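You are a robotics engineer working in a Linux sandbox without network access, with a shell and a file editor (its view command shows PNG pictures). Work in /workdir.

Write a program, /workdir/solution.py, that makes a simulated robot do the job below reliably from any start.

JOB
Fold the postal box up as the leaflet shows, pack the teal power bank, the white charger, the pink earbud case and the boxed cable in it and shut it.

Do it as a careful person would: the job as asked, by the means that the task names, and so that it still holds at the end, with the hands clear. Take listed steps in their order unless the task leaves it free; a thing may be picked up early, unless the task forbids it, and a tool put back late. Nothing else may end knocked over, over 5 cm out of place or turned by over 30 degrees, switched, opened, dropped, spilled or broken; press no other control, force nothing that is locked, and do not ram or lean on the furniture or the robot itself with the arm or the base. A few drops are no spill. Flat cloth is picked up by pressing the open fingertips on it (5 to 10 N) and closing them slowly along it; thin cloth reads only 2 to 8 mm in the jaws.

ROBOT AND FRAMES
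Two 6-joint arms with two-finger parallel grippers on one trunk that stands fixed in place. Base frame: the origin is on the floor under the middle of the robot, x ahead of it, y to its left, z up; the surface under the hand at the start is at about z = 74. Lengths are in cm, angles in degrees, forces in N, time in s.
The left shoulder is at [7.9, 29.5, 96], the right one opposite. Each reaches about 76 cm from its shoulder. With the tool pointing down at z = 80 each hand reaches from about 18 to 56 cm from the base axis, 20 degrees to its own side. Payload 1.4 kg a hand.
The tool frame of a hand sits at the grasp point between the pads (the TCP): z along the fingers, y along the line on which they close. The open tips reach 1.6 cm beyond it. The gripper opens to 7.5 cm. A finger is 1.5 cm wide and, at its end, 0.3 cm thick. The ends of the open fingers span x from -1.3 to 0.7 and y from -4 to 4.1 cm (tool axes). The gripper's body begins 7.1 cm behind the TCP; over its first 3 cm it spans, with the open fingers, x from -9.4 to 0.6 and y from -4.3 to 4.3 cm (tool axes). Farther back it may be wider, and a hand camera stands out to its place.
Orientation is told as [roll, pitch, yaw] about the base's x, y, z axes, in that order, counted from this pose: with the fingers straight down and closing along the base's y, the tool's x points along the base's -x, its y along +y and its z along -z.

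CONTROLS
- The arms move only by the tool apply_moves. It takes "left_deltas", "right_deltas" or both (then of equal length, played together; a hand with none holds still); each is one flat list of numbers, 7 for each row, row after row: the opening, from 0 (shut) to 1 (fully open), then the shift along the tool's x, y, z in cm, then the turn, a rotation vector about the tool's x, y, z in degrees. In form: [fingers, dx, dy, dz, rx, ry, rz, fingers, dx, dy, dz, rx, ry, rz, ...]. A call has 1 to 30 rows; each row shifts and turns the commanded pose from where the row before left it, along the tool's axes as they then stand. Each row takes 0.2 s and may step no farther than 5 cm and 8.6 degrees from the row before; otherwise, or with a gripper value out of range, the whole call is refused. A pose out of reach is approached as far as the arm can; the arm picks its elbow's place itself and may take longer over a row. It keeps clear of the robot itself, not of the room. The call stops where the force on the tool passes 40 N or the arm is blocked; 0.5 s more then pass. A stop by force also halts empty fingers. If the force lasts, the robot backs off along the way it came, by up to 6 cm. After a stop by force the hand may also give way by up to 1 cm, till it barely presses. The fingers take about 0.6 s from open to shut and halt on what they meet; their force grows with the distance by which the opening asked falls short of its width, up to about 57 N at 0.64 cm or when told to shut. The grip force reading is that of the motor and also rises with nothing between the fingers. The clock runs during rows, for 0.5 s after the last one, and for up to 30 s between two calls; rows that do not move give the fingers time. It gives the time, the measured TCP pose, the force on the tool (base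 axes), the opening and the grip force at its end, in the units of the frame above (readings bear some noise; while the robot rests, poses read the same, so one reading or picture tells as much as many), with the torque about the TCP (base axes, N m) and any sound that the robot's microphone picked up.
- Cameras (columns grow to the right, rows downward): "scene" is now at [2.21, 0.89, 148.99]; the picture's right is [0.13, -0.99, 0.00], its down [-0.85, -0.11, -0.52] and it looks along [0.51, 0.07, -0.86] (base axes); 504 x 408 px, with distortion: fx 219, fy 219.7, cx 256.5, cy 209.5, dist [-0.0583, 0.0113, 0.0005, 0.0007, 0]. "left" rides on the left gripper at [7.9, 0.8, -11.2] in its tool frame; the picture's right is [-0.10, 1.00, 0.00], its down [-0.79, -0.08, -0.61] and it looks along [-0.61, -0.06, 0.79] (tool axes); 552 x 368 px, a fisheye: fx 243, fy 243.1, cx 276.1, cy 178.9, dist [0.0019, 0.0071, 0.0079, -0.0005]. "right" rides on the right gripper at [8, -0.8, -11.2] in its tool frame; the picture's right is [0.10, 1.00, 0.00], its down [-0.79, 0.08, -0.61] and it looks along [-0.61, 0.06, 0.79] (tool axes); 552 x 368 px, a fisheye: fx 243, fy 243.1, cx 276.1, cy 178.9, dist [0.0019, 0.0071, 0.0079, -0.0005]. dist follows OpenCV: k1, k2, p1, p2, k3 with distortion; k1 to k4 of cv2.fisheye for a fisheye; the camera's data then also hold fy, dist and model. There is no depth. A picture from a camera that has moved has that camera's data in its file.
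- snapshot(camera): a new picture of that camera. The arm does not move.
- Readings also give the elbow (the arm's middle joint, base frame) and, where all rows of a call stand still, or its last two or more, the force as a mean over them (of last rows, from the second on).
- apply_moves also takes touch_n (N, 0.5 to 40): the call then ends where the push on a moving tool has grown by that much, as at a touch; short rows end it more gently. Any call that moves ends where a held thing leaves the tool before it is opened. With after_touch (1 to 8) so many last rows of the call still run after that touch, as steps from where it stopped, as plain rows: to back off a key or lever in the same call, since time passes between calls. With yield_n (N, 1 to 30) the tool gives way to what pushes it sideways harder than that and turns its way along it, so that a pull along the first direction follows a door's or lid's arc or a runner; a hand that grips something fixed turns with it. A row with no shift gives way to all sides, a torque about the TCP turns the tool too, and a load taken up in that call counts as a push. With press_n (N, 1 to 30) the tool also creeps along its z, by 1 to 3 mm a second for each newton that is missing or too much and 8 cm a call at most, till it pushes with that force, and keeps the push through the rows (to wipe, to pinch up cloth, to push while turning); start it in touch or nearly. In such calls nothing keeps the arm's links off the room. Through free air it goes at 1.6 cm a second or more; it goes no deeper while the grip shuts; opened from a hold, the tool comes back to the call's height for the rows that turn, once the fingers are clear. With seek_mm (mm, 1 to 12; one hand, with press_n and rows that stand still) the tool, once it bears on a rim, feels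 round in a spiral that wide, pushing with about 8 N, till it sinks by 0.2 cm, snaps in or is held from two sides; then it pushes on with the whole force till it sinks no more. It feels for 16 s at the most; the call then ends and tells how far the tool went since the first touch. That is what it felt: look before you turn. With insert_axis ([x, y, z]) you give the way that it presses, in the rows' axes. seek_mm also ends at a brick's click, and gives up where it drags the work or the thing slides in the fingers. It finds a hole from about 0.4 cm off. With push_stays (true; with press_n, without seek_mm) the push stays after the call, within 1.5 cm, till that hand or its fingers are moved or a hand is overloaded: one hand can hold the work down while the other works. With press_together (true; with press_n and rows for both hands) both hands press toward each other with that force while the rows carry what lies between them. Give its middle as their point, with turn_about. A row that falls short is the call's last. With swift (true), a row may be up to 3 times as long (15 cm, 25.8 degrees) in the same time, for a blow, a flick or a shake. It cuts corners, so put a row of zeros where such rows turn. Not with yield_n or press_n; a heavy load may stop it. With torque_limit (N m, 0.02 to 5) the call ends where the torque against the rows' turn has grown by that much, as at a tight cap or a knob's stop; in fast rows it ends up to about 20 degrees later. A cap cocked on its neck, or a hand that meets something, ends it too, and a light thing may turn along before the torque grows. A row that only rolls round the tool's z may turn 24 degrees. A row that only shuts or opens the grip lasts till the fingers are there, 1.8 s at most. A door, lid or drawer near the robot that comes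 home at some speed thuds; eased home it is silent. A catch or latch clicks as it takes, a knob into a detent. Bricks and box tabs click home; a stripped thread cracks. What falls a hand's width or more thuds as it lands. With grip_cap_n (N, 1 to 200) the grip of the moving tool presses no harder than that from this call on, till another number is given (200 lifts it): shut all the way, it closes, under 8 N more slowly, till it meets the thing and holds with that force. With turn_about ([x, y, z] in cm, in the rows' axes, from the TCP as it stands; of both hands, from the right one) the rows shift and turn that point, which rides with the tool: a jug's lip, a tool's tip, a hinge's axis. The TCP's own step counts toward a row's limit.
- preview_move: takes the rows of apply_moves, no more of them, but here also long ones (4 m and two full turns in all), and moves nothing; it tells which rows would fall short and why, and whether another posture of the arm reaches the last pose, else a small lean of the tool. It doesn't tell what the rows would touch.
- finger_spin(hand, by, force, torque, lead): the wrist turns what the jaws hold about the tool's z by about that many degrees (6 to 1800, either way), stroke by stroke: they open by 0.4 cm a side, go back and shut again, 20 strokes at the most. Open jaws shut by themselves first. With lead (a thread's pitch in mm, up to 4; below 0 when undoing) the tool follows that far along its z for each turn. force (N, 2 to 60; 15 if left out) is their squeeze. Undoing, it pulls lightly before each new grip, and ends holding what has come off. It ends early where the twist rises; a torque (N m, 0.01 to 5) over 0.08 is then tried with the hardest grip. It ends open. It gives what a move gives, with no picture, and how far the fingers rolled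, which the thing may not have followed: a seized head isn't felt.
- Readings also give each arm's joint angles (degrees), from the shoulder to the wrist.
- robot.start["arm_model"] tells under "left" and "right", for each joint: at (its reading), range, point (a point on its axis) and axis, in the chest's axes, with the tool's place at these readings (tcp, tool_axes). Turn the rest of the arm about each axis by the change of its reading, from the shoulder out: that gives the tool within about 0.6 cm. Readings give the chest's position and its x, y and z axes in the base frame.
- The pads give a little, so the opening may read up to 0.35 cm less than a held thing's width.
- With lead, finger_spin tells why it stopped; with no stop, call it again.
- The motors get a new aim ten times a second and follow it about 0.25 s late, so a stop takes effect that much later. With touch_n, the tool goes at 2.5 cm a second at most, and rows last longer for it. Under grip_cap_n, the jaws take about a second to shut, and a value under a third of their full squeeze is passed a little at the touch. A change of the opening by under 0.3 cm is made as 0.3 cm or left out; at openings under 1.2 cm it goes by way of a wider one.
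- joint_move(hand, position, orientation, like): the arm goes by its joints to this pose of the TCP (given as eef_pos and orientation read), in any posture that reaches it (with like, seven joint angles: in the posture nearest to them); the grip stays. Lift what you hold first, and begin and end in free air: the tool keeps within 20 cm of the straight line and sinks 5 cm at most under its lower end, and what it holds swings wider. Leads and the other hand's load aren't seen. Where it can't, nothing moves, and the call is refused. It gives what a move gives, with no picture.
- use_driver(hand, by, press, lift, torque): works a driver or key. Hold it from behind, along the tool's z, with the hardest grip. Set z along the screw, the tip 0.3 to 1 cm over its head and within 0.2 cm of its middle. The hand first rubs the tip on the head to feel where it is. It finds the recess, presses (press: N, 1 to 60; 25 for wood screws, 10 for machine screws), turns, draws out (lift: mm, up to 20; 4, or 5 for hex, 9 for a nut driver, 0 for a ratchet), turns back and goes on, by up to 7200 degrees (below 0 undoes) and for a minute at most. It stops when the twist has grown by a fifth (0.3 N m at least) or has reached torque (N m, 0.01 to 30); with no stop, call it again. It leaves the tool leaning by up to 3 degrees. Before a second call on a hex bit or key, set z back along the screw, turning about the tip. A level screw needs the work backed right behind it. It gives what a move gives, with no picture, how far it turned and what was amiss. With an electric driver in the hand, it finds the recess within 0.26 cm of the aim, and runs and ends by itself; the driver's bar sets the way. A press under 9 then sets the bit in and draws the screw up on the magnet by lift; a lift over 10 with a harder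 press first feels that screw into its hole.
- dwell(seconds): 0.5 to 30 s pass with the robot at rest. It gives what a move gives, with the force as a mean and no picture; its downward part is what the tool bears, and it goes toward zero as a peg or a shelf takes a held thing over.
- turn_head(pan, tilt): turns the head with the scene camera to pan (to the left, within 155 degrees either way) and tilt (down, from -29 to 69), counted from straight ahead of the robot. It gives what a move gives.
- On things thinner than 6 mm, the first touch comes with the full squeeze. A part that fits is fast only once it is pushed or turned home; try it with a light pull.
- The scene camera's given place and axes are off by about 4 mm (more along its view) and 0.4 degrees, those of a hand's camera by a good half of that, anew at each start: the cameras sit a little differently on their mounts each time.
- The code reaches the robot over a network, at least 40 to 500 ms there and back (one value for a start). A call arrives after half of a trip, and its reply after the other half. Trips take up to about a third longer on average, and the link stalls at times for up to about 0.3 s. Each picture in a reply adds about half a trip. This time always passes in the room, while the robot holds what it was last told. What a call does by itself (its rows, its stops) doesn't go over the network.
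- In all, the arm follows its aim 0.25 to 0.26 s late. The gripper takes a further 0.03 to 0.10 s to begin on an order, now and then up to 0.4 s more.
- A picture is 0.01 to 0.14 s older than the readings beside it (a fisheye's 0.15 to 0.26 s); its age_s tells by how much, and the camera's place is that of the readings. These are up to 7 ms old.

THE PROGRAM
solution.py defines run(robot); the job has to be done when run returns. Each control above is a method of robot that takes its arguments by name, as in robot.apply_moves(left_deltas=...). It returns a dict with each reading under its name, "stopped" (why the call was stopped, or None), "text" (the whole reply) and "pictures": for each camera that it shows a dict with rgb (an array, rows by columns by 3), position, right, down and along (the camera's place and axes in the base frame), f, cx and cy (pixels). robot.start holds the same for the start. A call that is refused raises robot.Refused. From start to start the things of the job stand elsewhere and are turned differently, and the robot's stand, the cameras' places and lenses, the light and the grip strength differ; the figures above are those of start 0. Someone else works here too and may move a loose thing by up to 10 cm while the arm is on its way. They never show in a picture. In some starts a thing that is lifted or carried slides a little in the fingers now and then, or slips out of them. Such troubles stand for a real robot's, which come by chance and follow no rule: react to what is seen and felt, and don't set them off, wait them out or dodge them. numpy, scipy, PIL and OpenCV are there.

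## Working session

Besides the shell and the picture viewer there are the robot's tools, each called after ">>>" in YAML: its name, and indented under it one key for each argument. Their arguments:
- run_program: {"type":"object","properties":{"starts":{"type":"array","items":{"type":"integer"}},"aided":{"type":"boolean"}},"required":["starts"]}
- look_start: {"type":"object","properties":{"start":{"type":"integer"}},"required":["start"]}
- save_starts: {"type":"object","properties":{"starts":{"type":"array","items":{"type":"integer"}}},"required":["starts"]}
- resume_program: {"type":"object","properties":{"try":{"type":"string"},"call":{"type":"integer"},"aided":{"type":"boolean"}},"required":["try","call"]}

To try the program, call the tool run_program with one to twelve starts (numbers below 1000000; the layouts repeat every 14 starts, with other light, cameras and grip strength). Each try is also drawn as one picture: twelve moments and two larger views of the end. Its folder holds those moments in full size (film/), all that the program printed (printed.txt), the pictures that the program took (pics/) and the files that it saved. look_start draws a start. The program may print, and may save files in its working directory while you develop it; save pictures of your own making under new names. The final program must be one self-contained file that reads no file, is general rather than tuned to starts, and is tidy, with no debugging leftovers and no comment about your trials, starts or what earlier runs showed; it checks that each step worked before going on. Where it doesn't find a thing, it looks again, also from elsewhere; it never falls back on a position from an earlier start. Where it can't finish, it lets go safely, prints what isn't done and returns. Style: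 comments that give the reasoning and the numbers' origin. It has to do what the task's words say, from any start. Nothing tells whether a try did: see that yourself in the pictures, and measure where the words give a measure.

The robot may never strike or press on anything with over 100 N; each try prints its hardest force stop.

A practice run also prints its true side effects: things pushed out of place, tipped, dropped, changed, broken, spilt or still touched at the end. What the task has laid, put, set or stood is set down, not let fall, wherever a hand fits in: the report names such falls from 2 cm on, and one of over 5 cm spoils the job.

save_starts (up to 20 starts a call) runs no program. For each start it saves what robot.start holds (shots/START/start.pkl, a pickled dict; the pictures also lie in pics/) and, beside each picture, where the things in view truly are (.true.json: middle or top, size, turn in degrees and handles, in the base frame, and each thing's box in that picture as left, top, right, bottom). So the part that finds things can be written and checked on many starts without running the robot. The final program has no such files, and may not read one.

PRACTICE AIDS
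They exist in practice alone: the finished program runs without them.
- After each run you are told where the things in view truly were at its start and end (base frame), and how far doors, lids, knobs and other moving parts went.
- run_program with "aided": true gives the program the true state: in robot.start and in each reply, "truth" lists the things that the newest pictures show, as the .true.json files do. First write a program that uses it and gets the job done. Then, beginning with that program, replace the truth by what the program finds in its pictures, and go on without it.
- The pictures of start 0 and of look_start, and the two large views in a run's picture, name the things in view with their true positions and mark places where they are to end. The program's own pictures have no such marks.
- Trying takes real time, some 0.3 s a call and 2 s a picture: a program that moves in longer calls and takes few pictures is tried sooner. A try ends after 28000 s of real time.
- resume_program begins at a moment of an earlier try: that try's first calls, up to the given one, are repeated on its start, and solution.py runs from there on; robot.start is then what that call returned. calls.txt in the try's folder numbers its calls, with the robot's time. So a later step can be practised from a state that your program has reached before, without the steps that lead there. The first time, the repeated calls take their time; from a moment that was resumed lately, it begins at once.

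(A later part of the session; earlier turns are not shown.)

View /workdir/tmp/all0.png

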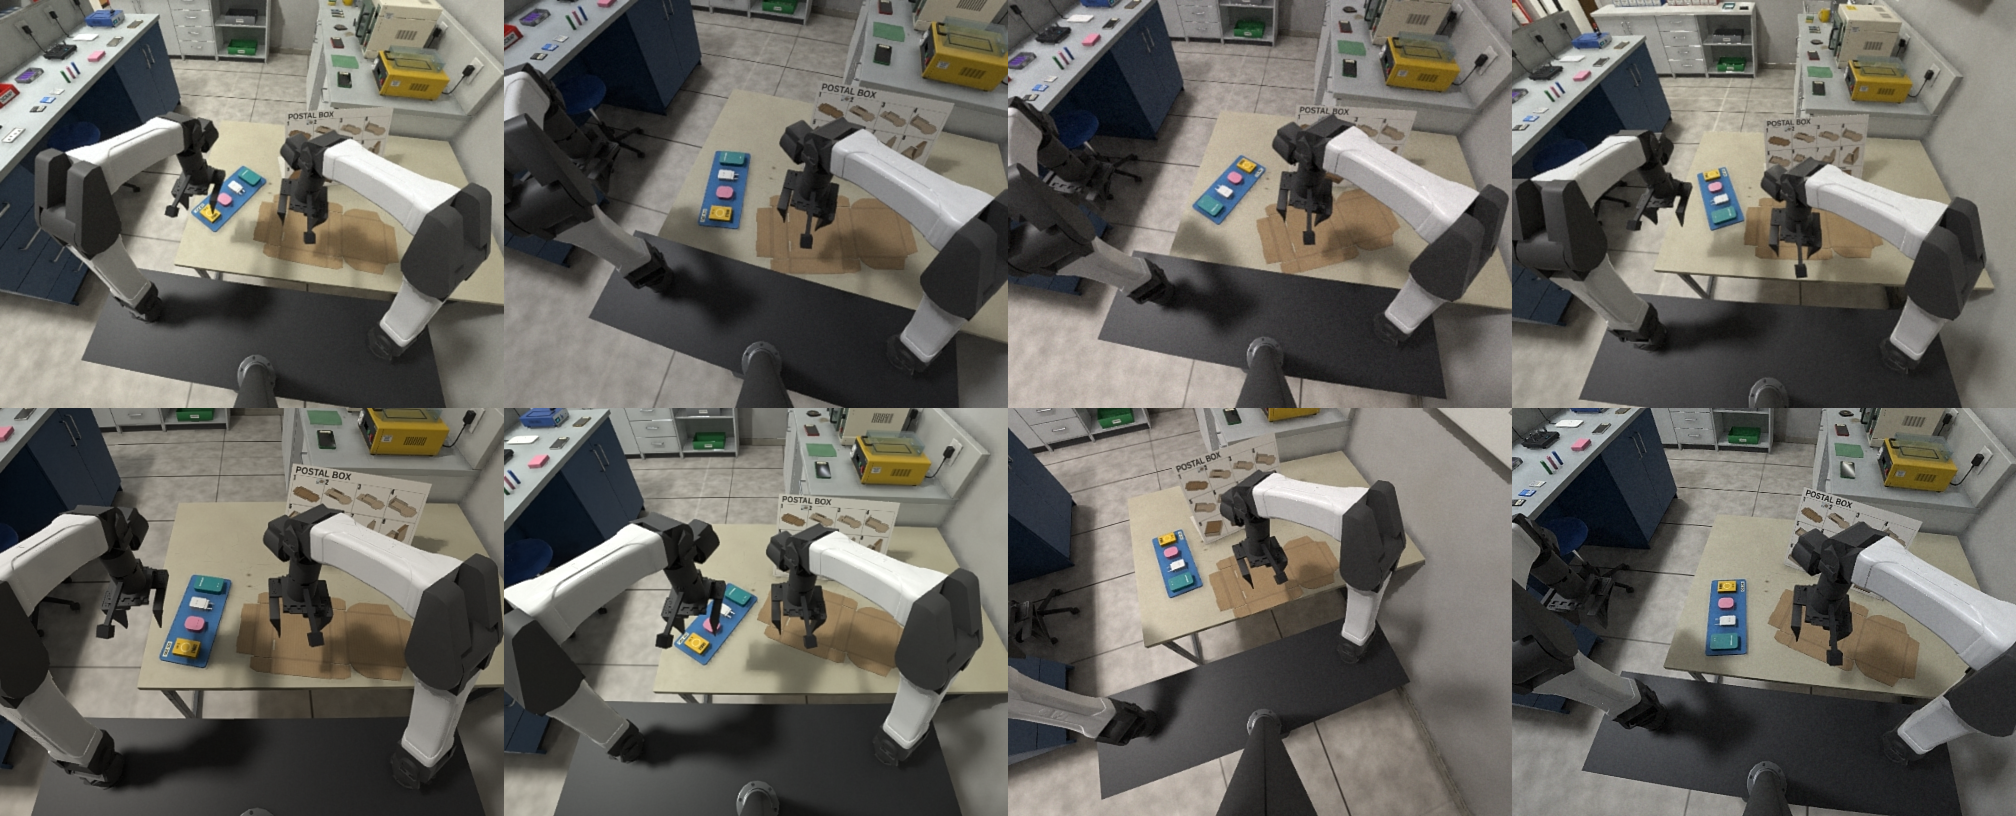

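View /workdir/tmp/all1.png

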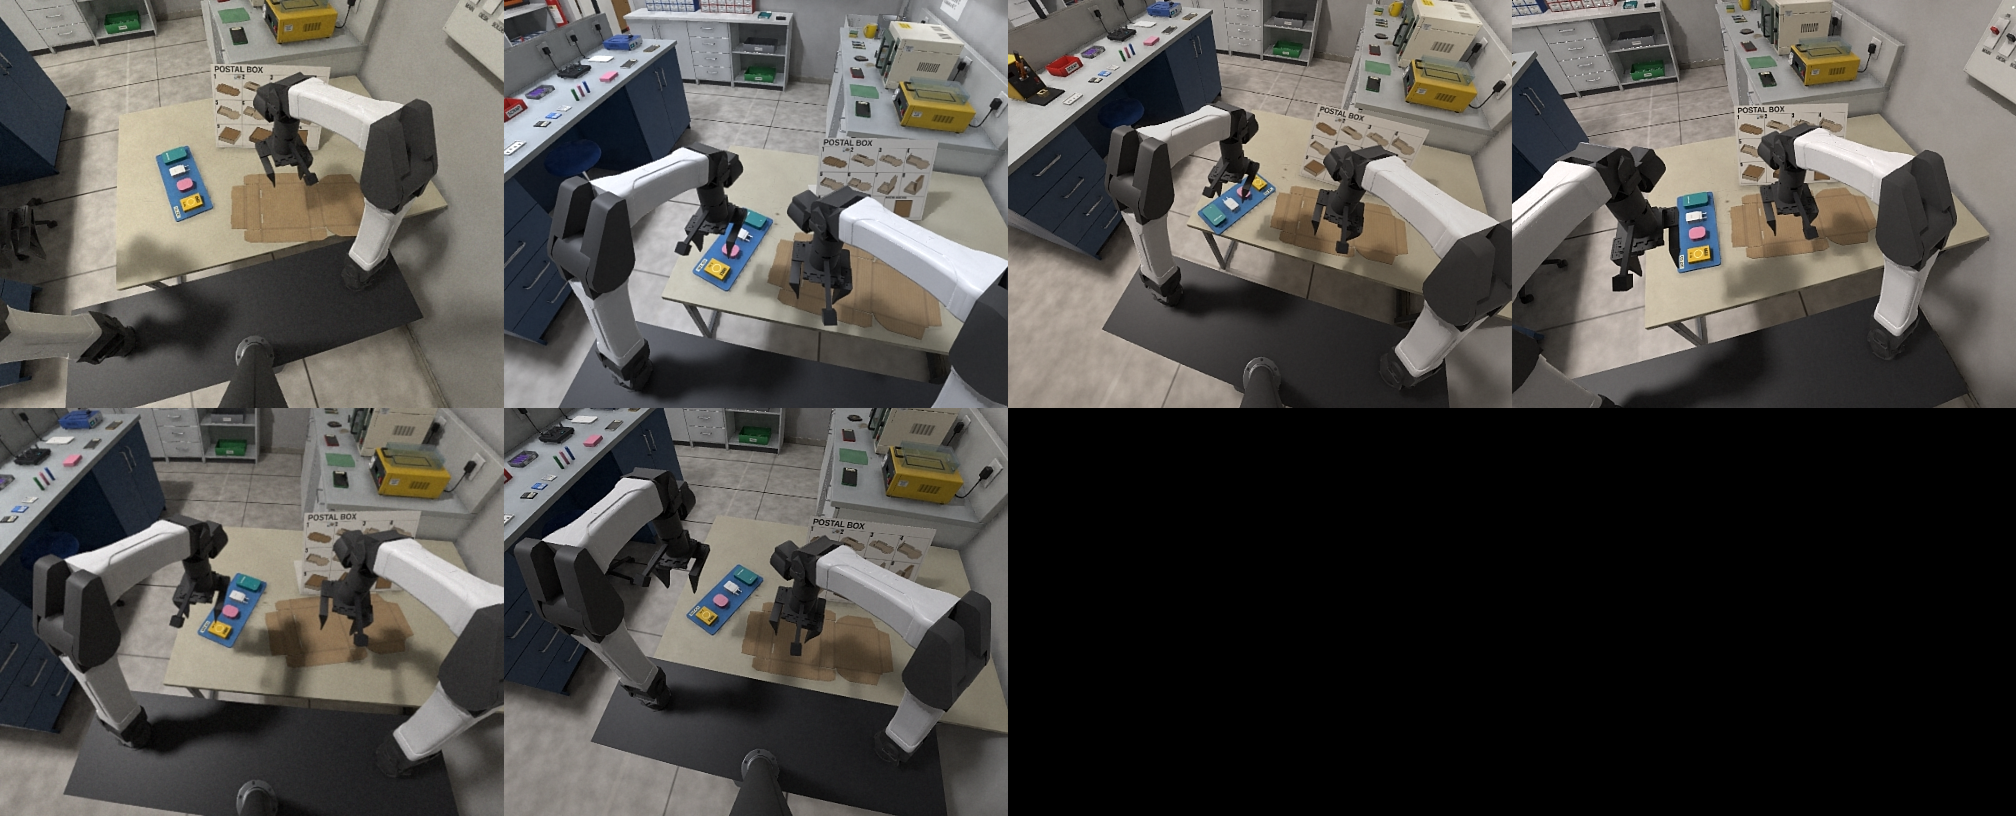

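```bash
mkdir -p /workdir/dev; cd /workdir; cat > dev/lib0.py <<'EOF'
import numpy as np, cv2, time, pickle
from scipy.spatial.transform import Rotation as Rot
R0=np.diag([-1.,1.,-1.])
def rpy2R(o): return Rot.from_euler('xyz',o,degrees=True).as_matrix()@R0
def R2rpy(R): return Rot.from_matrix(R@R0).as_euler('xyz',degrees=True)
class Arm:
    def __init__(s,robot,side):
        s.r=robot; s.side=side; s.sync(robot.start); s.g=robot.start[side+'_gripper_width']/7.5; s.g=min(1,max(0,s.g))
    def sync(s,rd):
        s.p=np.array(rd[s.side+'_eef_pos'],float); s.R=rpy2R(rd[s.side+'_orientation'])
    def rows(s,p,R,g=None,step=3.0,ang=7.0,n=None):
        g=s.g if g is None else g
        p=np.array(p,float)
        rv=Rot.from_matrix(s.R.T@R).as_rotvec()
        n=n or max(1,int(np.ceil(max(np.linalg.norm(p-s.p)/step,np.degrees(np.linalg.norm(rv))/ang))))
        out=[]; d=(p-s.p)/n; dR=Rot.from_rotvec(rv/n).as_matrix()
        for i in range(n):
            out.append([g,*(s.R.T@d),*np.degrees(rv/n)])
            s.p=s.p+d; s.R=s.R@dR
        s.g=g
        return out
    def go(s,p,R,g=None,step=3.0,ang=7.0,**kw):
        rows=s.rows(p,R,g,step,ang)
        for i in range(0,len(rows),30):
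            rd=s.r.apply_moves(**{s.side+'_deltas':[float(v) for r in rows[i:i+30] for v in r]},**kw)
        print(s.side,'cmd',s.p.round(2),R2rpy(s.R).round(1),'got',rd[s.side+'_eef_pos'],rd[s.side+'_orientation'],'F',rd[s.side+'_ft_force'],'q',rd[s.side+'_joint angles'],rd['stopped'],'t',rd['clock'],list(rd['pictures']))
        return rd
EOF
cat dev/lib0.py > solution.py; cat >> solution.py <<'EOF'
def run(robot):
    L=Arm(robot,'left'); R=Arm(robot,'right')
    print([m for m in dir(robot) if not m.startswith('_')])
    rd=R.go([25,-45,100],rpy2R([0,0,0]))
    print(rd['text']); print(rd.keys())
    rd=L.go([25,45,100],rpy2R([0,0,0]))
    rd=robot.snapshot(camera='scene'); print(rd['text'])
    rd=robot.turn_head(pan=-8,tilt=45); print(rd['text'], list(rd['pictures']))
    robot.snapshot(camera='scene')
    R.go([45,-12,100],rpy2R([0,-30,0]))
    robot.snapshot(camera='right')
    R.go([56,-12,104],rpy2R([0,-45,0]))
    robot.snapshot(camera='right')
    R.go([61,-12,108],rpy2R([0,-50,0]))
    robot.snapshot(camera='right')
    print(robot.preview_move(right_deltas=[1,0,0,30,0,0,0])['text'])
EOF
```

```text
(no output)
```

>>> run_program:
  starts: [0]
  aided: true

```text
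start 0: the program ran to its end; ended at 14 s after 12 calls; force stops 0; side effects: none; picture: runs/002_start0/film.png
truly, at the start (base frame, cm): postal box middle [42.1, -12.9, 74.1], turned 176.0 degrees; teal power bank middle [62.7, 11.8, 75.7], turned 148.0 degrees; postal box inside top [42.0, -13.1, 74.3], turned 176.0 degrees; white charger middle [55.9, 16.0, 75.7], turned 148.0 degrees; pink earbud case middle [49.6, 20.0, 75.7], turned 148.0 degrees; boxed cable middle [42.8, 24.2, 75.6], turned 148.0 degrees; postal box right side middle [30.5, -12.1, 74.1], turned to 0.0 degrees (shut 90.0, open 0.0); postal box right front ear middle [31.3, -0.9, 74.1], turned to -0.0 degrees (shut 90.0, open 0.0); postal box front wall middle [42.8, -1.8, 74.1], turned to -0.0 degrees (shut 90.0, open 0.0); postal box wall top middle [43.0, 0.9, 74.1], turned to -0.0 degrees (shut 90.0, open 0.0); postal box inner wall middle [43.2, 3.6, 74.1], turned to 0.0 degrees (shut 90.0, open 0.0); postal box right back ear middle [29.8, -23.1, 74.1], turned to 0.0 degrees (shut 90.0, open 0.0); postal box back wall middle [41.3, -23.9, 74.1], turned to -0.0 degrees (shut 90.0, open 0.0); work tray middle [52.9, 18.4, 74.3], turned 148.0 degrees; postal box left side middle [53.6, -13.7, 74.1], turned to 0.0 degrees (shut 90.0, open 0.0); postal box left front ear middle [54.4, -2.5, 74.1], turned to -0.0 degrees (shut 90.0, open 0.0)
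truly, at the end (base frame, cm): postal box middle [42.1, -12.9, 74.1], turned 176.0 degrees; teal power bank middle [62.7, 11.8, 75.7], turned 148.0 degrees; postal box inside top [42.0, -13.1, 74.3], turned 176.0 degrees; white charger middle [55.9, 16.0, 75.7], turned 148.0 degrees; pink earbud case middle [49.6, 20.0, 75.7], turned 148.0 degrees; boxed cable middle [42.8, 24.2, 75.6], turned 148.0 degrees; box leaflet middle [73.4, -21.8, 87.3], turned -76.0 degrees; postal box left side middle [53.6, -13.7, 74.1], turned to 0.0 degrees (shut 90.0, open 0.0); postal box left front ear middle [54.4, -2.5, 74.1], turned to -0.0 degrees (shut 90.0, open 0.0); postal box left back ear middle [52.8, -24.7, 74.1], turned to 0.0 degrees (shut 90.0, open 0.0); postal box front wall middle [42.8, -1.8, 74.1], turned to -0.0 degrees (shut 90.0, open 0.0); postal box wall top middle [43.0, 0.9, 74.1], turned to -0.0 degrees (shut 90.0, open 0.0); postal box inner wall middle [43.2, 3.6, 74.1], turned to 0.0 degrees (shut 90.0, open 0.0)
truly, parts that move: postal box right side turns from 90 (shut) to 0 (open) degrees: 0 at the start, 0 to 0 on the way, 0 at the end; postal box right front ear turns from 90 (shut) to 0 (open) degrees: -0 at the start, -0 to -0 on the way, -0 at the end; postal box front wall turns from 90 (shut) to 0 (open) degrees: -0 at the start, -0 to -0 on the way, -0 at the end; postal box wall top turns from 90 (shut) to 0 (open) degrees: -0 at the start, -0 to -0 on the way, -0 at the end; postal box inner wall turns from 90 (shut) to 0 (open) degrees: 0 at the start, 0 to 0 on the way, 0 at the end; postal box right back ear turns from 90 (shut) to 0 (open) degrees: 0 at the start, 0 to 0 on the way, 0 at the end; postal box back wall turns from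 90 (shut) to 0 (open) degrees: -0 at the start, -0 to -0 on the way, -0 at the end; postal box left side turns from 90 (shut) to 0 (open) degrees: 0 at the start, 0 to 0 on the way, 0 at the end
-45.01, 100.13]
right_orientation: [-0.5, 0.1, 0.0]
right_ft_force: [-1.3, 1.5, -0.2]
right_ft_torque: [-0.01, -0.03, -0.01]
right_gripper_width: 7.51
right_grip_force: 0.0
right_joint angles: [-32.4, 1.2, 0.0, 98.6, 80.0, 90.4, -32.4]
right_elbow: [8.21, -31.39, 122.39]
right joints allow a turn about the tool's z of: [160.0, -80.0]
chest position: [-0.0, -0.02, 96.0]
chest axes: [[1.0, 0.0, 0.0], [0.0, 1.0, 0.0], [0.0, 0.0, 1.0]]
head pan, tilt: [7.5, 58.8]
dict_keys(['stopped', 'text', 'clock', 'left_eef_pos', 'left_orientation', 'left_ft_force', 'left_ft_torque', 'left_gripper_width', 'left_grip_force', 'left_joint angles', 'left_elbow', 'right_eef_pos', 'right_orientation', 'right_ft_force', 'right_ft_torque', 'right_gripper_width', 'right_grip_force', 'right_joint angles', 'right_elbow', "right joints allow a turn about the tool's z of", 'chest position', 'chest axes', 'head pan, tilt', 'truth', 'pictures'])
left cmd [ 25.  45. 100.] [ 0.  0. -0.] got [24.98, 45.18, 100.02] [0.5, -0.1, 0.3] F [-0.2, -0.7, -0.1] q [-32.8, 1.3, 0.0, 98.7, 79.7, 90.4, -32.5] None t 5.6 []
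taken
clock: 7.1
left_eef_pos: [25.0, 45.19, 100.02]
left_orientation: [0.5, -0.1, 0.3]
left_ft_force: [-0.5, -0.7, -0.1]
left_ft_torque: [0.01, 0.03, 0.03]
left_gripper_width: 7.51
left_grip_force: 0.0
left_joint angles: [-32.8, 1.3, 0.0, 98.7, 79.6, 90.4, -32.5]
left_elbow: [8.19, 31.4, 122.4]
right_eef_pos: [24.97, -45.08, 100.11]
right_orientation: [-0.4, 0.2, -0.2]
right_ft_force: [0.4, 0.3, 0.4]
right_ft_torque: [-0.01, 0.03, -0.03]
right_gripper_width: 7.51
right_grip_force: 0.0
right_joint angles: [-32.6, 1.4, 0.0, 98.4, 80.1, 90.4, -32.4]
right_elbow: [8.21, -31.39, 122.39]
chest position: [-0.0, -0.02, 96.0]
chest axes: [[1.0, 0.0, 0.0], [0.0, 1.0, 0.0], [0.0, 0.0, 1.0]]
head pan, tilt: [-8.1, 45.0] []
right cmd [ 45. -12. 100.] [  0. -30.  -0.] got [44.84, -12.07, 99.84] [0.0, -29.6, 0.4] F [-0.9, -0.2, -1.0] q [27.4, 18.4, 0.0, 80.7, 54.1, 102.9, 23.9] None t 10.5 []
right cmd [ 56. -12. 104.] [  0. -45.  -0.] got [55.87, -12.07, 103.84] [0.1, -44.4, -0.2] F [-2.1, -2.1, -1.0] q [23.4, 31.0, 0.0, 59.8, 47.3, 106.2, 17.4] None t 12.1 []
right cmd [ 61. -12. 108.] [  0. -50.  -0.] got [60.85, -12.0, 106.94] [-0.5, -48.3, 0.3] F [1.3, 1.2, -0.1] q [21.8, 49.1, 0.0, 23.3, 61.5, 106.3, 14.7] None t 13.7 []
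right hand would fall short: row 1 (row 1: the arm can't take that pose from this posture; short by 28.0 cm and 0.0 degrees; no clear posture reaches the last pose from here)
```

```bash
cd /workdir; ls runs/002_start0 runs/002_start0/*/; head -c 1500 runs/002_start0/printed.txt; cat runs/002_start0/calls.txt
```

```text
runs/002_start0:
calls.txt
film
film.png
pics
printed.txt
solution.py

runs/002_start0/film/:
00_0s.png
01_0s.png
02_6s.png
03_6s.png
04_6s.png
05_6s.png
06_7s.png
07_7s.png
08_14s.png
09_14s.png
10_14s.png
11_14s.png

runs/002_start0/pics/:
000_left.json
000_left.png
000_right.json
000_right.png
000_scene.json
000_scene.png
004_scene.json
004_scene.png
006_scene.json
006_scene.png
008_right.json
008_right.png
010_right.json
010_right.png
013_right.json
013_right.png
['Refused', 'start']
right cmd [ 25. -45. 100.] [ 0.  0. -0.] got [24.99, -45.01, 100.13] [-0.5, 0.1, 0.0] F [-1.3, 1.5, -0.2] q [-32.4, 1.2, 0.0, 98.6, 80.0, 90.4, -32.4] None t 3.2 []
clock: 3.2
left_eef_pos: [33.36, 21.42, 95.25]
left_orientation: [0.2, -0.4, -0.3]
left_ft_force: [0.2, 0.4, -0.1]
left_ft_torque: [0.01, 0.01, 0.04]
left_gripper_width: 7.51
left_grip_force: 0.1
left_joint angles: [15.3, 12.4, 0.0, 97.0, 70.3, 90.3, 15.0]
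left_elbow: [13.41, 28.0, 121.8]
right_eef_pos: [24.99, -45.01, 100.13]
right_orientation: [-0.5, 0.1, 0.0]
right_ft_force: [-1.3, 1.5, -0.2]
right_ft_torque: [-0.01, -0.03, -0.01]
right_gripper_width: 7.51
right_grip_force: 0.0
right_joint angles: [-32.4, 1.2, 0.0, 98.6, 80.0, 90.4, -32.4]
right_elbow: [8.21, -31.39, 122.39]
right joints allow a turn about the tool's z of: [160.0, -80.0]
chest position: [-0.0, -0.02, 96.0]
chest axes: [[1.0, 0.0, 0.0], [0.0, 1.0, 0.0], [0.0, 0.0, 1.0]]
head pan, tilt: [7.5, 58.8]
dict_keys(['stopped', 'text', 'clock', 'left_eef_pos', 'left_orientation', 'left_ft_force', 'left_ft_torque', 'left_gripper_width', 'left_grip_force', 'left_joint angles', 'left_elbow', 'right_eef_pos', 'right_orientation', 'right_ft_force', 'right_ft_torque', 'right_gripper_width', 'right_grip_force', 'right_joint angles', 'right_elbow', "right joints allow a turn about the tool's z of", 'chest position', 'chest axes', 'head pan, tilt', 'truth', 'pictures'])
left cmd [ 25.  45. 100.] [ 0.  0. -0.] got [24.98, 45.18, 100.02] [0.5, 1 3.2 s apply_moves
2 5.6 s apply_moves
3 5.7 s snapshot
4 7.1 s turn_head
5 7.2 s snapshot
6 10.5 s apply_moves
7 10.6 s snapshot
8 12.1 s apply_moves
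9 12.2 s snapshot
10 13.7 s apply_moves
11 13.8 s snapshot
12 13.9 s preview_move
```

View /workdir/runs/002_start0/film.png

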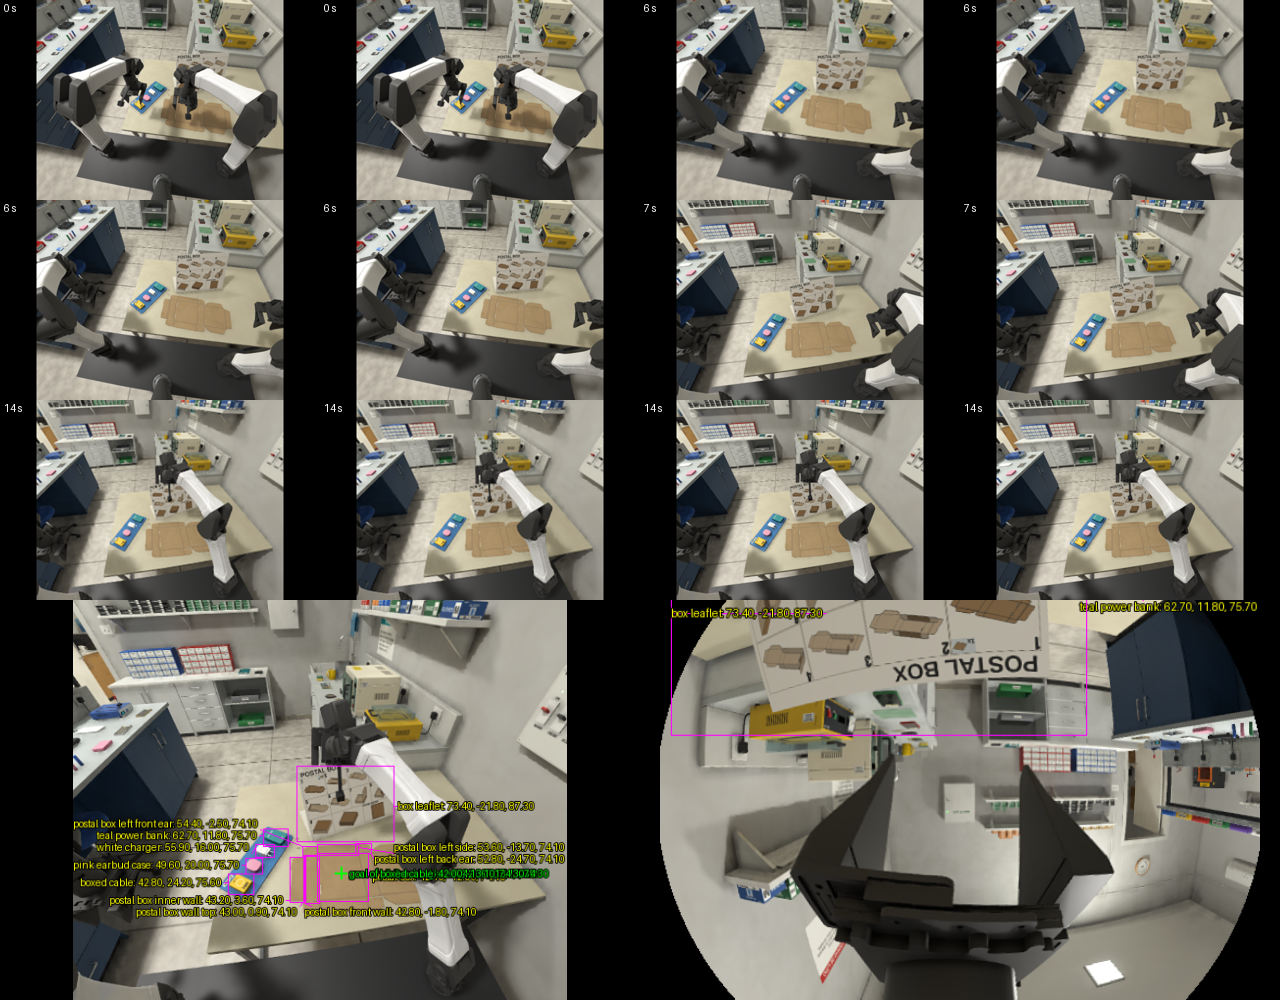

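```bash
cd /workdir; cat dev/lib0.py > solution.py; cat >> solution.py <<'EOF'
def run(robot):
    L=Arm(robot,'left'); R=Arm(robot,'right')
    rd=L.go([25,45,100],rpy2R([0,0,0]))
    for p,o in [([55,-17,86],[0,-25,-14]),([63,-12,93],[0,-35,-14]),([60,-27,93],[0,-35,-14]),([62,-12,82],[0,-35,-14]),([59,-27,82],[0,-35,-14])]:
        R.go(p,rpy2R(o))
        robot.snapshot(camera='right')
    R.go([45,-20,90],rpy2R([0,0,0]))
    for p,o in [([40,-20,92],[0,15,0]),([40,-4,86],[0,15,0]),([40,-36,86],[0,15,0]),([47,-4,84],[0,10,0]),([47,-36,84],[0,10,0]),([36,-2,80],[0,10,0])]:
        R.go(p,rpy2R(o))
        rd=robot.snapshot(camera='right')
    pickle.dump(rd['truth'],open('truth.pkl','wb'))
EOF
```

```text
(no output)
```

>>> run_program:
  starts: [0]
  aided: true

```text
start 0: the program ran to its end; ended at 30 s after 24 calls; force stops 0; side effects: none; picture: runs/003_start0/film.png
truly, at the start (base frame, cm): postal box middle [42.1, -12.9, 74.1], turned 176.0 degrees; teal power bank middle [62.7, 11.8, 75.7], turned 148.0 degrees; postal box inside top [42.0, -13.1, 74.3], turned 176.0 degrees; white charger middle [55.9, 16.0, 75.7], turned 148.0 degrees; pink earbud case middle [49.6, 20.0, 75.7], turned 148.0 degrees; boxed cable middle [42.8, 24.2, 75.6], turned 148.0 degrees; postal box right side middle [30.5, -12.1, 74.1], turned to 0.0 degrees (shut 90.0, open 0.0); postal box right front ear middle [31.3, -0.9, 74.1], turned to -0.0 degrees (shut 90.0, open 0.0); postal box front wall middle [42.8, -1.8, 74.1], turned to -0.0 degrees (shut 90.0, open 0.0); postal box wall top middle [43.0, 0.9, 74.1], turned to -0.0 degrees (shut 90.0, open 0.0); postal box inner wall middle [43.2, 3.6, 74.1], turned to 0.0 degrees (shut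 90.0, open 0.0); postal box right back ear middle [29.8, -23.1, 74.1], turned to 0.0 degrees (shut 90.0, open 0.0); postal box back wall middle [41.3, -23.9, 74.1], turned to -0.0 degrees (shut 90.0, open 0.0); work tray middle [52.9, 18.4, 74.3], turned 148.0 degrees; postal box left side middle [53.6, -13.7, 74.1], turned to 0.0 degrees (shut 90.0, open 0.0); postal box left front ear middle [54.4, -2.5, 74.1], turned to -0.0 degrees (shut 90.0, open 0.0)
truly, at the end (base frame, cm): postal box middle [42.1, -12.9, 74.1], turned 176.0 degrees; teal power bank middle [62.7, 11.8, 75.7], turned 148.0 degrees; postal box inside top [42.0, -13.1, 74.3], turned 176.0 degrees; white charger middle [55.9, 16.0, 75.7], turned 148.0 degrees; pink earbud case middle [49.6, 20.0, 75.7], turned 148.0 degrees; boxed cable middle [42.8, 24.2, 75.6], turned 148.0 degrees; postal box right side middle [30.5, -12.1, 74.1], turned to 0.0 degrees (shut 90.0, open 0.0); postal box right front ear middle [31.3, -0.9, 74.1], turned to -0.0 degrees (shut 90.0, open 0.0); postal box front wall middle [42.8, -1.8, 74.1], turned to -0.0 degrees (shut 90.0, open 0.0); postal box wall top middle [43.0, 0.9, 74.1], turned to -0.0 degrees (shut 90.0, open 0.0); postal box inner wall middle [43.2, 3.6, 74.1], turned to 0.0 degrees (shut 90.0, open 0.0); postal box right back ear middle [29.8, -23.1, 74.1], turned to 0.0 degrees (shut 90.0, open 0.0); postal box back wall middle [41.3, -23.9, 74.1], turned to -0.0 degrees (shut 90.0, open 0.0); postal box left side middle [53.6, -13.7, 74.1], turned to 0.0 degrees (shut 90.0, open 0.0); postal box left front ear middle [54.4, -2.5, 74.1], turned to -0.0 degrees (shut 90.0, open 0.0); postal box left back ear middle [52.8, -24.7, 74.1], turned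 to 0.0 degrees (shut 90.0, open 0.0)
truly, parts that move: postal box right side turns from 90 (shut) to 0 (open) degrees: 0 at the start, 0 to 0 on the way, 0 at the end; postal box right front ear turns from 90 (shut) to 0 (open) degrees: -0 at the start, -0 to -0 on the way, -0 at the end; postal box front wall turns from 90 (shut) to 0 (open) degrees: -0 at the start, -0 to -0 on the way, -0 at the end; postal box wall top turns from 90 (shut) to 0 (open) degrees: -0 at the start, -0 to -0 on the way, -0 at the end; postal box inner wall turns from 90 (shut) to 0 (open) degrees: 0 at the start, 0 to 0 on the way, 0 at the end; postal box right back ear turns from 90 (shut) to 0 (open) degrees: 0 at the start, 0 to 0 on the way, 0 at the end; postal box back wall turns from 90 (shut) to 0 (open) degrees: -0 at the start, -0 to -0 on the way, -0 at the end; postal box left side turns from 90 (shut) to 0 (open) degrees: 0 at the start, 0 to 0 on the way, 0 at the end
left cmd [ 25.  45. 100.] [ 0.  0. -0.] got [24.94, 45.09, 100.05] [0.5, -0.1, 0.3] F [-0.5, -1.0, -0.3] q [-32.7, 1.0, 0.0, 98.9, 79.7, 90.4, -32.4] None t 2.4 []
right cmd [ 55. -17.  86.] [  0. -25. -14.] got [54.8, -16.89, 86.06] [0.4, -24.4, -14.4] F [-2.8, -0.7, 0.0] q [16.6, 44.6, 0.0, 70.3, 43.6, 101.9, 28.6] None t 4.8 []
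right cmd [ 63. -12.  93.] [  0. -35. -14.] got [61.53, -12.97, 91.48] [-0.4, -32.5, -13.4] F [-0.1, -0.4, 0.7] q [20.0, 68.5, 0.0, 15.1, 68.6, 107.6, 29.1] None t 6.4 []
right cmd [ 60. -27.  93.] [  0. -35. -14.] got [58.77, -27.74, 91.46] [-0.1, -33.3, -14.5] F [0.0, -0.5, 0.2] q [4.4, 39.2, 0.0, 70.0, 39.0, 100.3, 16.0] None t 8.4 []
right cmd [ 62. -12.  82.] [  0. -35. -14.] got [60.16, -12.54, 80.99] [0.1, -33.2, -13.7] F [-3.0, -0.9, 1.0] q [21.0, 58.0, 0.0, 59.9, 33.8, 108.1, 30.0] None t 10.6 []
right cmd [ 59. -27.  82.] [  0. -35. -14.] got [57.32, -27.69, 80.77] [-0.2, -33.2, -14.5] F [2.8, 0.4, -0.6] q [4.6, 43.2, 0.0, 88.5, 16.5, 100.5, 16.1] None t 12.6 []
right cmd [ 45. -20.  90.] [0. 0. 0.] got [43.53, -20.87, 89.09] [0.2, 1.4, -0.4] F [1.0, 0.2, -0.1] q [12.1, 38.6, 0.0, 73.4, 69.3, 89.5, 12.4] None t 14.6 []
right cmd [ 40. -20.  92.] [ 0. 15.  0.] got [38.68, -20.84, 91.43] [0.1, 16.2, -0.2] F [0.2, 0.1, 0.8] q [12.3, 41.3, 0.0, 68.2, 86.3, 86.4, 12.1] None t 15.8 []
right cmd [40. -4. 86.] [ 0. 15.  0.] got [38.54, -4.69, 85.86] [0.5, 16.0, 0.4] F [-0.9, -0.9, 0.6] q [31.4, 60.5, 0.0, 45.9, 87.1, 81.4, 30.0] None t 17.8 []
right cmd [ 40. -36.  86.] [ 0. 15.  0.] got [38.43, -36.66, 85.39] [0.6, 16.0, -0.3] F [-1.4, 0.3, 1.0] q [-9.5, 42.9, 0.0, 79.6, 73.4, 91.9, -8.8] None t 20.8 []
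right cmd [47. -4. 84.] [ 0. 10.  0.] got [44.21, -9.65, 83.61] [0.3, 11.9, 0.5] F [1.5, 1.5, -1.0] q [23.8, 67.7, 0.0, 35.4, 87.7, 85.1, 22.9] None t 23.7 []
right cmd [ 47. -36.  84.] [ 0. 10.  0.] got [44.1, -41.45, 83.33] [0.6, 11.6, -0.2] F [-2.1, -0.7, 0.6] q [-14.3, 56.1, 0.0, 58.5, 76.8, 92.2, -13.8] None t 26.7 []
right cmd [36. -2. 80.] [ 0. 10.  0.] got [33.2, -7.63, 79.94] [0.4, 11.7, 0.5] F [-0.4, -1.0, 0.2] q [32.6, 44.6, 0.0, 87.9, 57.2, 83.5, 31.6] None t 29.9 []
```

```bash
cd /workdir; ls runs/003_start0/pics/*.png; python3 -c "
import cv2, numpy as np, glob
fs=sorted(glob.glob('runs/003_start0/pics/*_right.png'))[1:]
ims=[cv2.rotate(cv2.imread(f),cv2.ROTATE_180) for f in fs]
cv2.imwrite('tmp/l1.png',cv2.resize(ims[0][60:368,80:480],None,fx=3.5,fy=3.5,interpolation=cv2.INTER_CUBIC))
cv2.imwrite('tmp/l2.png',cv2.resize(np.vstack([np.hstack([ims[1][100:,40:500],ims[2][100:,40:500]]),np.hstack([ims[3][100:,40:500],ims[4][100:,40:500]])]),None,fx=2,fy=2,interpolation=cv2.INTER_CUBIC))
"
```

```text
runs/003_start0/pics/000_left.png
runs/003_start0/pics/000_right.png
runs/003_start0/pics/000_scene.png
runs/003_start0/pics/003_right.png
runs/003_start0/pics/006_right.png
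runs/003_start0/pics/008_right.png
runs/003_start0/pics/010_right.png
runs/003_start0/pics/013_right.png
runs/003_start0/pics/016_right.png
runs/003_start0/pics/019_right.png
runs/003_start0/pics/021_right.png
runs/003_start0/pics/024_right.png
runs/003_start0/pics/026_right.png
runs/003_start0/pics/029_right.png
```

View /workdir/tmp/l1.png

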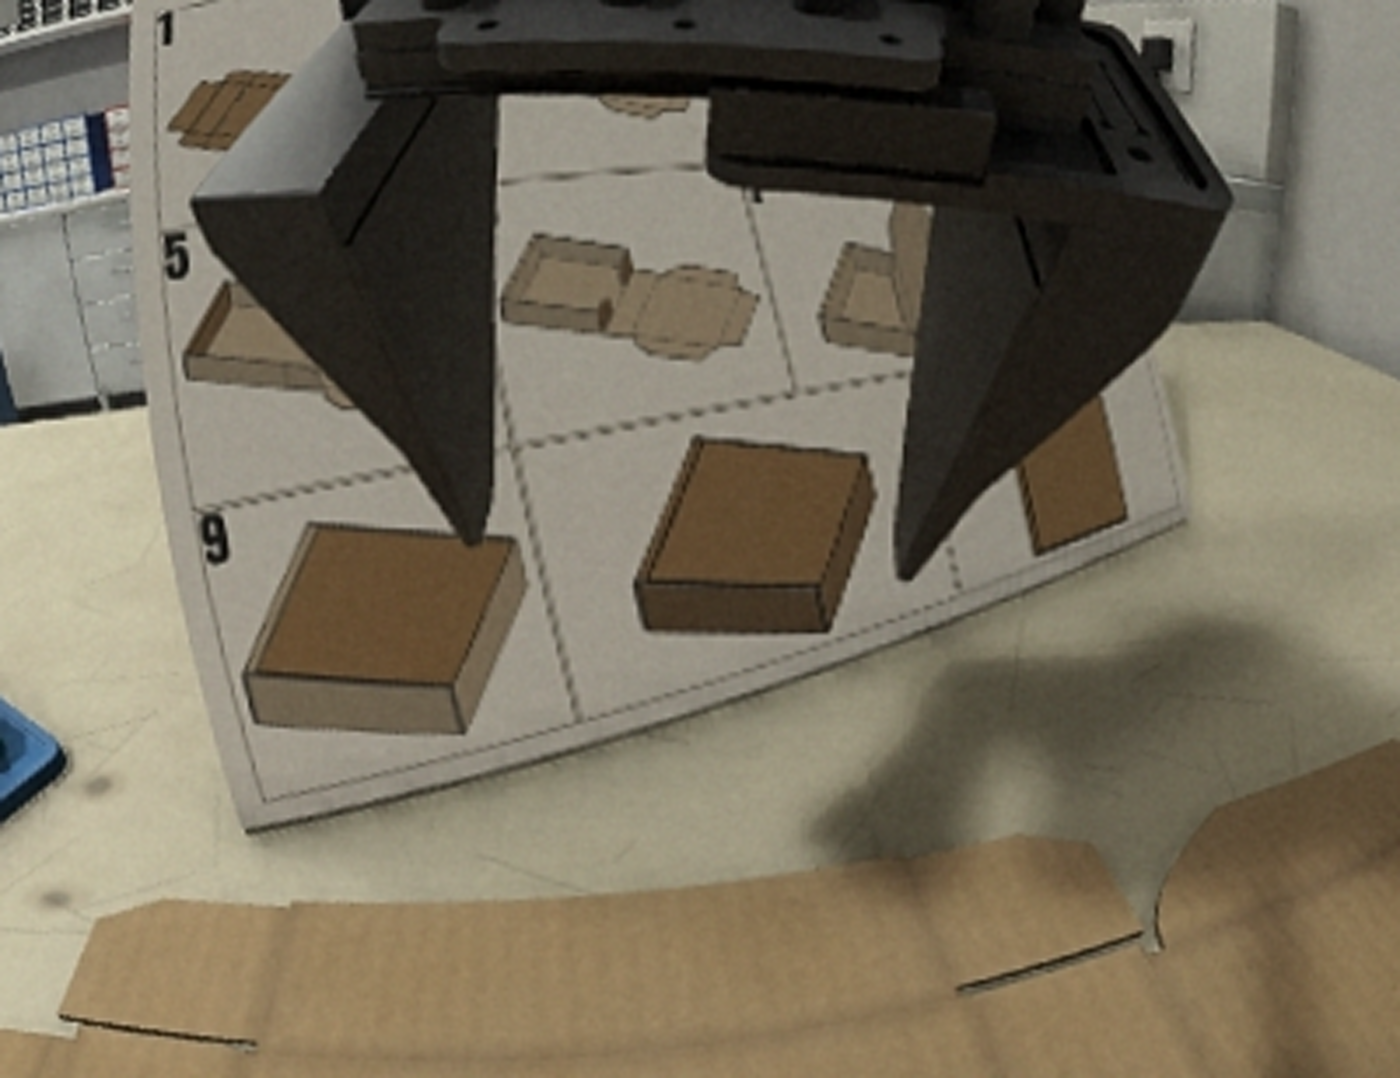

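View /workdir/tmp/l2.png

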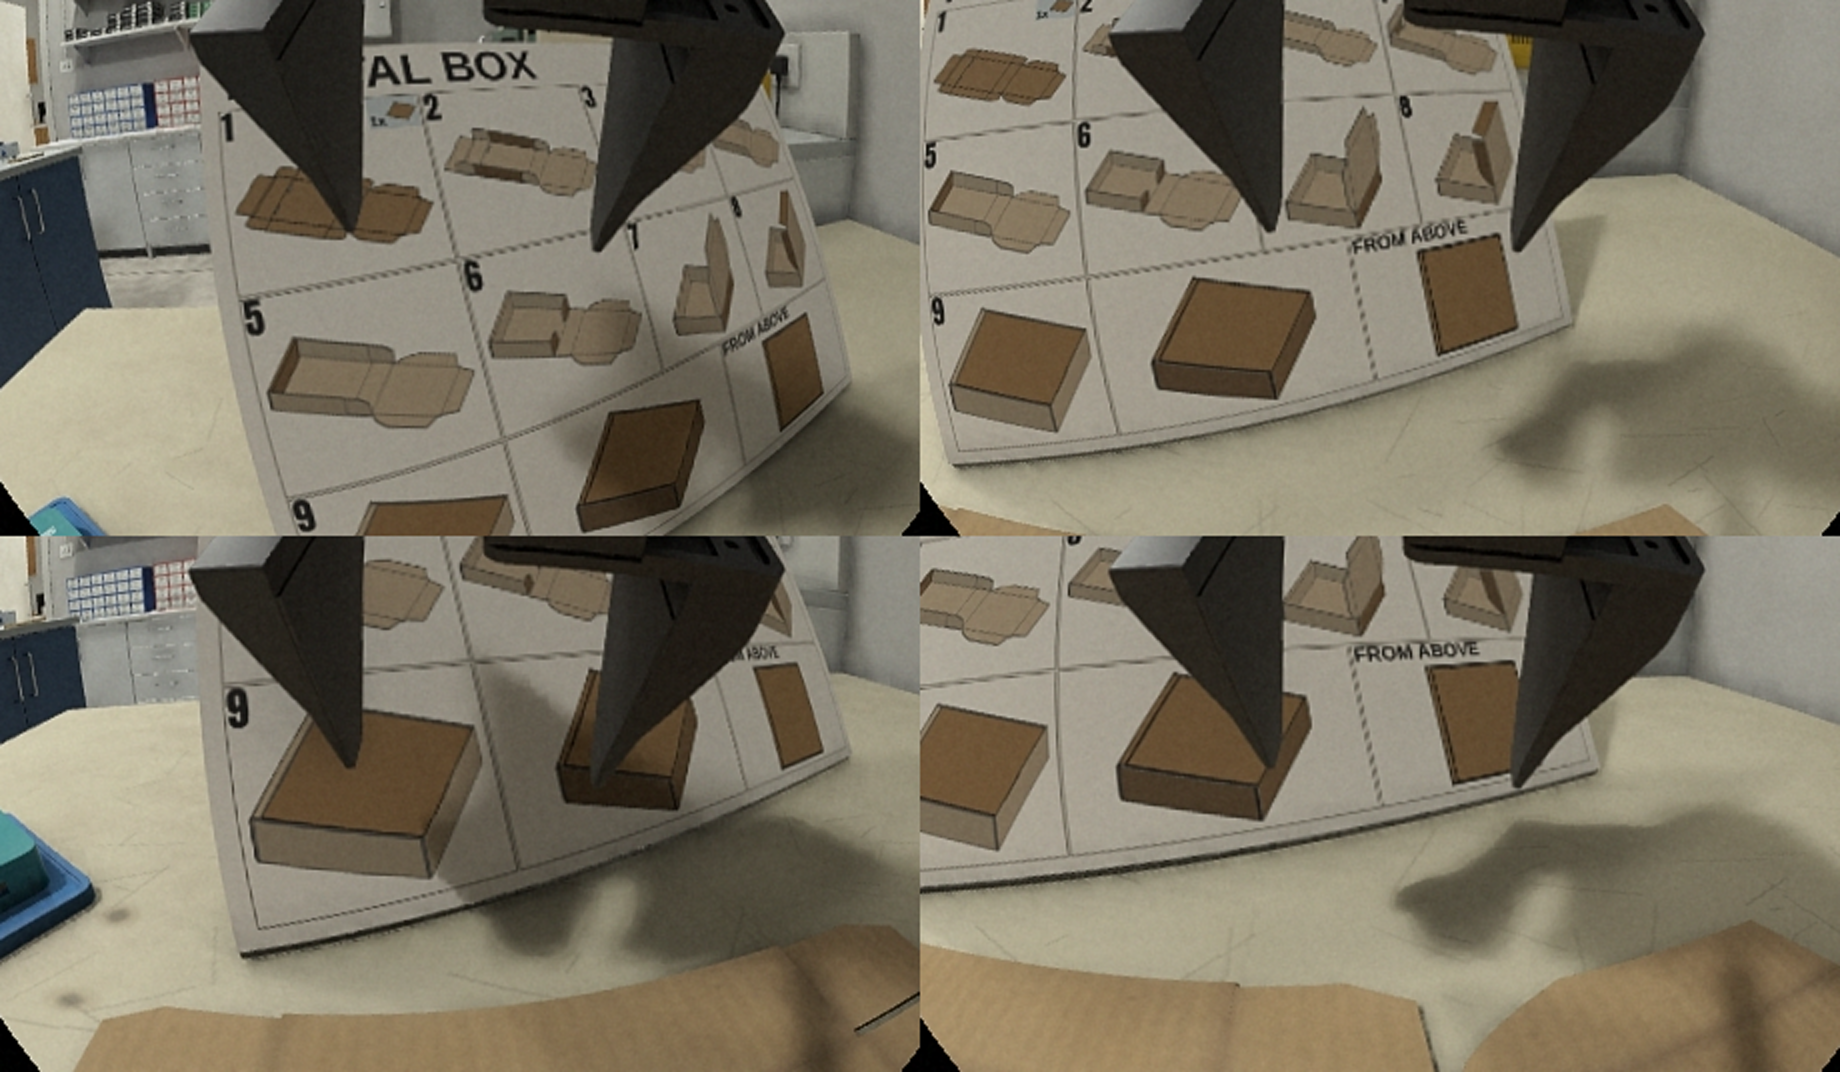

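```bash
cd /workdir; cat > dev/cam.py <<'EOF'
import numpy as np, cv2, json
def load(f):
    d=json.load(open(f[:-4]+'.json')); d['rgb']=cv2.imread(f)[:,:,::-1].copy()
    for k in ['position','right','down','along','dist']: d[k]=np.array(d[k],float)
    return d
def project(c,P):
    P=np.asarray(P,float); q=(P-c['position'])@np.array([c['right'],c['down'],c['along']]).T
    k=c['dist']
    if c['model']=='fisheye':
        r=np.hypot(q[...,0],q[...,1]); th=np.arctan2(r,q[...,2]); t2=th*th
        td=th*(1+t2*(k[0]+t2*(k[1]+t2*(k[2]+t2*k[3]))))
        s=td/np.maximum(r,1e-9); x=q[...,0]*s; y=q[...,1]*s
    else:
        x=q[...,0]/q[...,2]; y=q[...,1]/q[...,2]; r2=x*x+y*y
        g=1+r2*(k[0]+r2*(k[1]+r2*k[4]))
        x,y=x*g+2*k[2]*x*y+k[3]*(r2+2*x*x), y*g+k[2]*(r2+2*y*y)+2*k[3]*x*y
    return np.stack([c['f']*x+c['cx'],c['fy']*y+c['cy']],-1)
def ortho(c,org,ex,ey,xr,yr,s):
    xs=np.arange(xr[0],xr[1],1/s); ys=np.arange(yr[0],yr[1],1/s)
    X,Y=np.meshgrid(xs,ys)
    P=np.array(org)+X[...,None]*np.array(ex)+Y[...,None]*np.array(ey)
    uv=project(c,P).astype(np.float32)
    return cv2.remap(c['rgb'],uv[...,0],uv[...,1],cv2.INTER_CUBIC)
EOF
python3 -c "
import sys; sys.path.insert(0,'dev')
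from cam import *
a=np.radians(-4); u=np.array([np.cos(a),np.sin(a),0]); v=np.array([-np.sin(a),np.cos(a),0])
ims=[]
for f in ['runs/003_start0/pics/000_right.png','runs/003_start0/pics/016_right.png']:
    c=load(f)
    im=ortho(c,[42.1,-12.9,74.3],-v,-u,(-23,37),(-16,16),25)
    for x in range(-20,37,5): cv2.line(im,(int((x+23)*25),0),(int((x+23)*25),12),(255,0,0),1); cv2.putText(im,str(-x),(int((x+23)*25),25),0,0.5,(255,0,0))
    for y in range(-15,16,5): cv2.line(im,(0,int((y+16)*25)),(12,int((y+16)*25)),(255,0,0),1); cv2.putText(im,str(-y),(14,int((y+16)*25)),0,0.5,(255,0,0))
    ims.append(im)
cv2.imwrite('tmp/o.png',np.vstack(ims)[:,:,::-1])
a=cv2.rotate(cv2.imread('runs/002_start0/pics/010_right.png'),cv2.ROTATE_180)
cv2.imwrite('tmp/l1.png',cv2.resize(a[215:368,150:470],None,fx=4,fy=4,interpolation=cv2.INTER_CUBIC))
"
```

```text
(no output)
```

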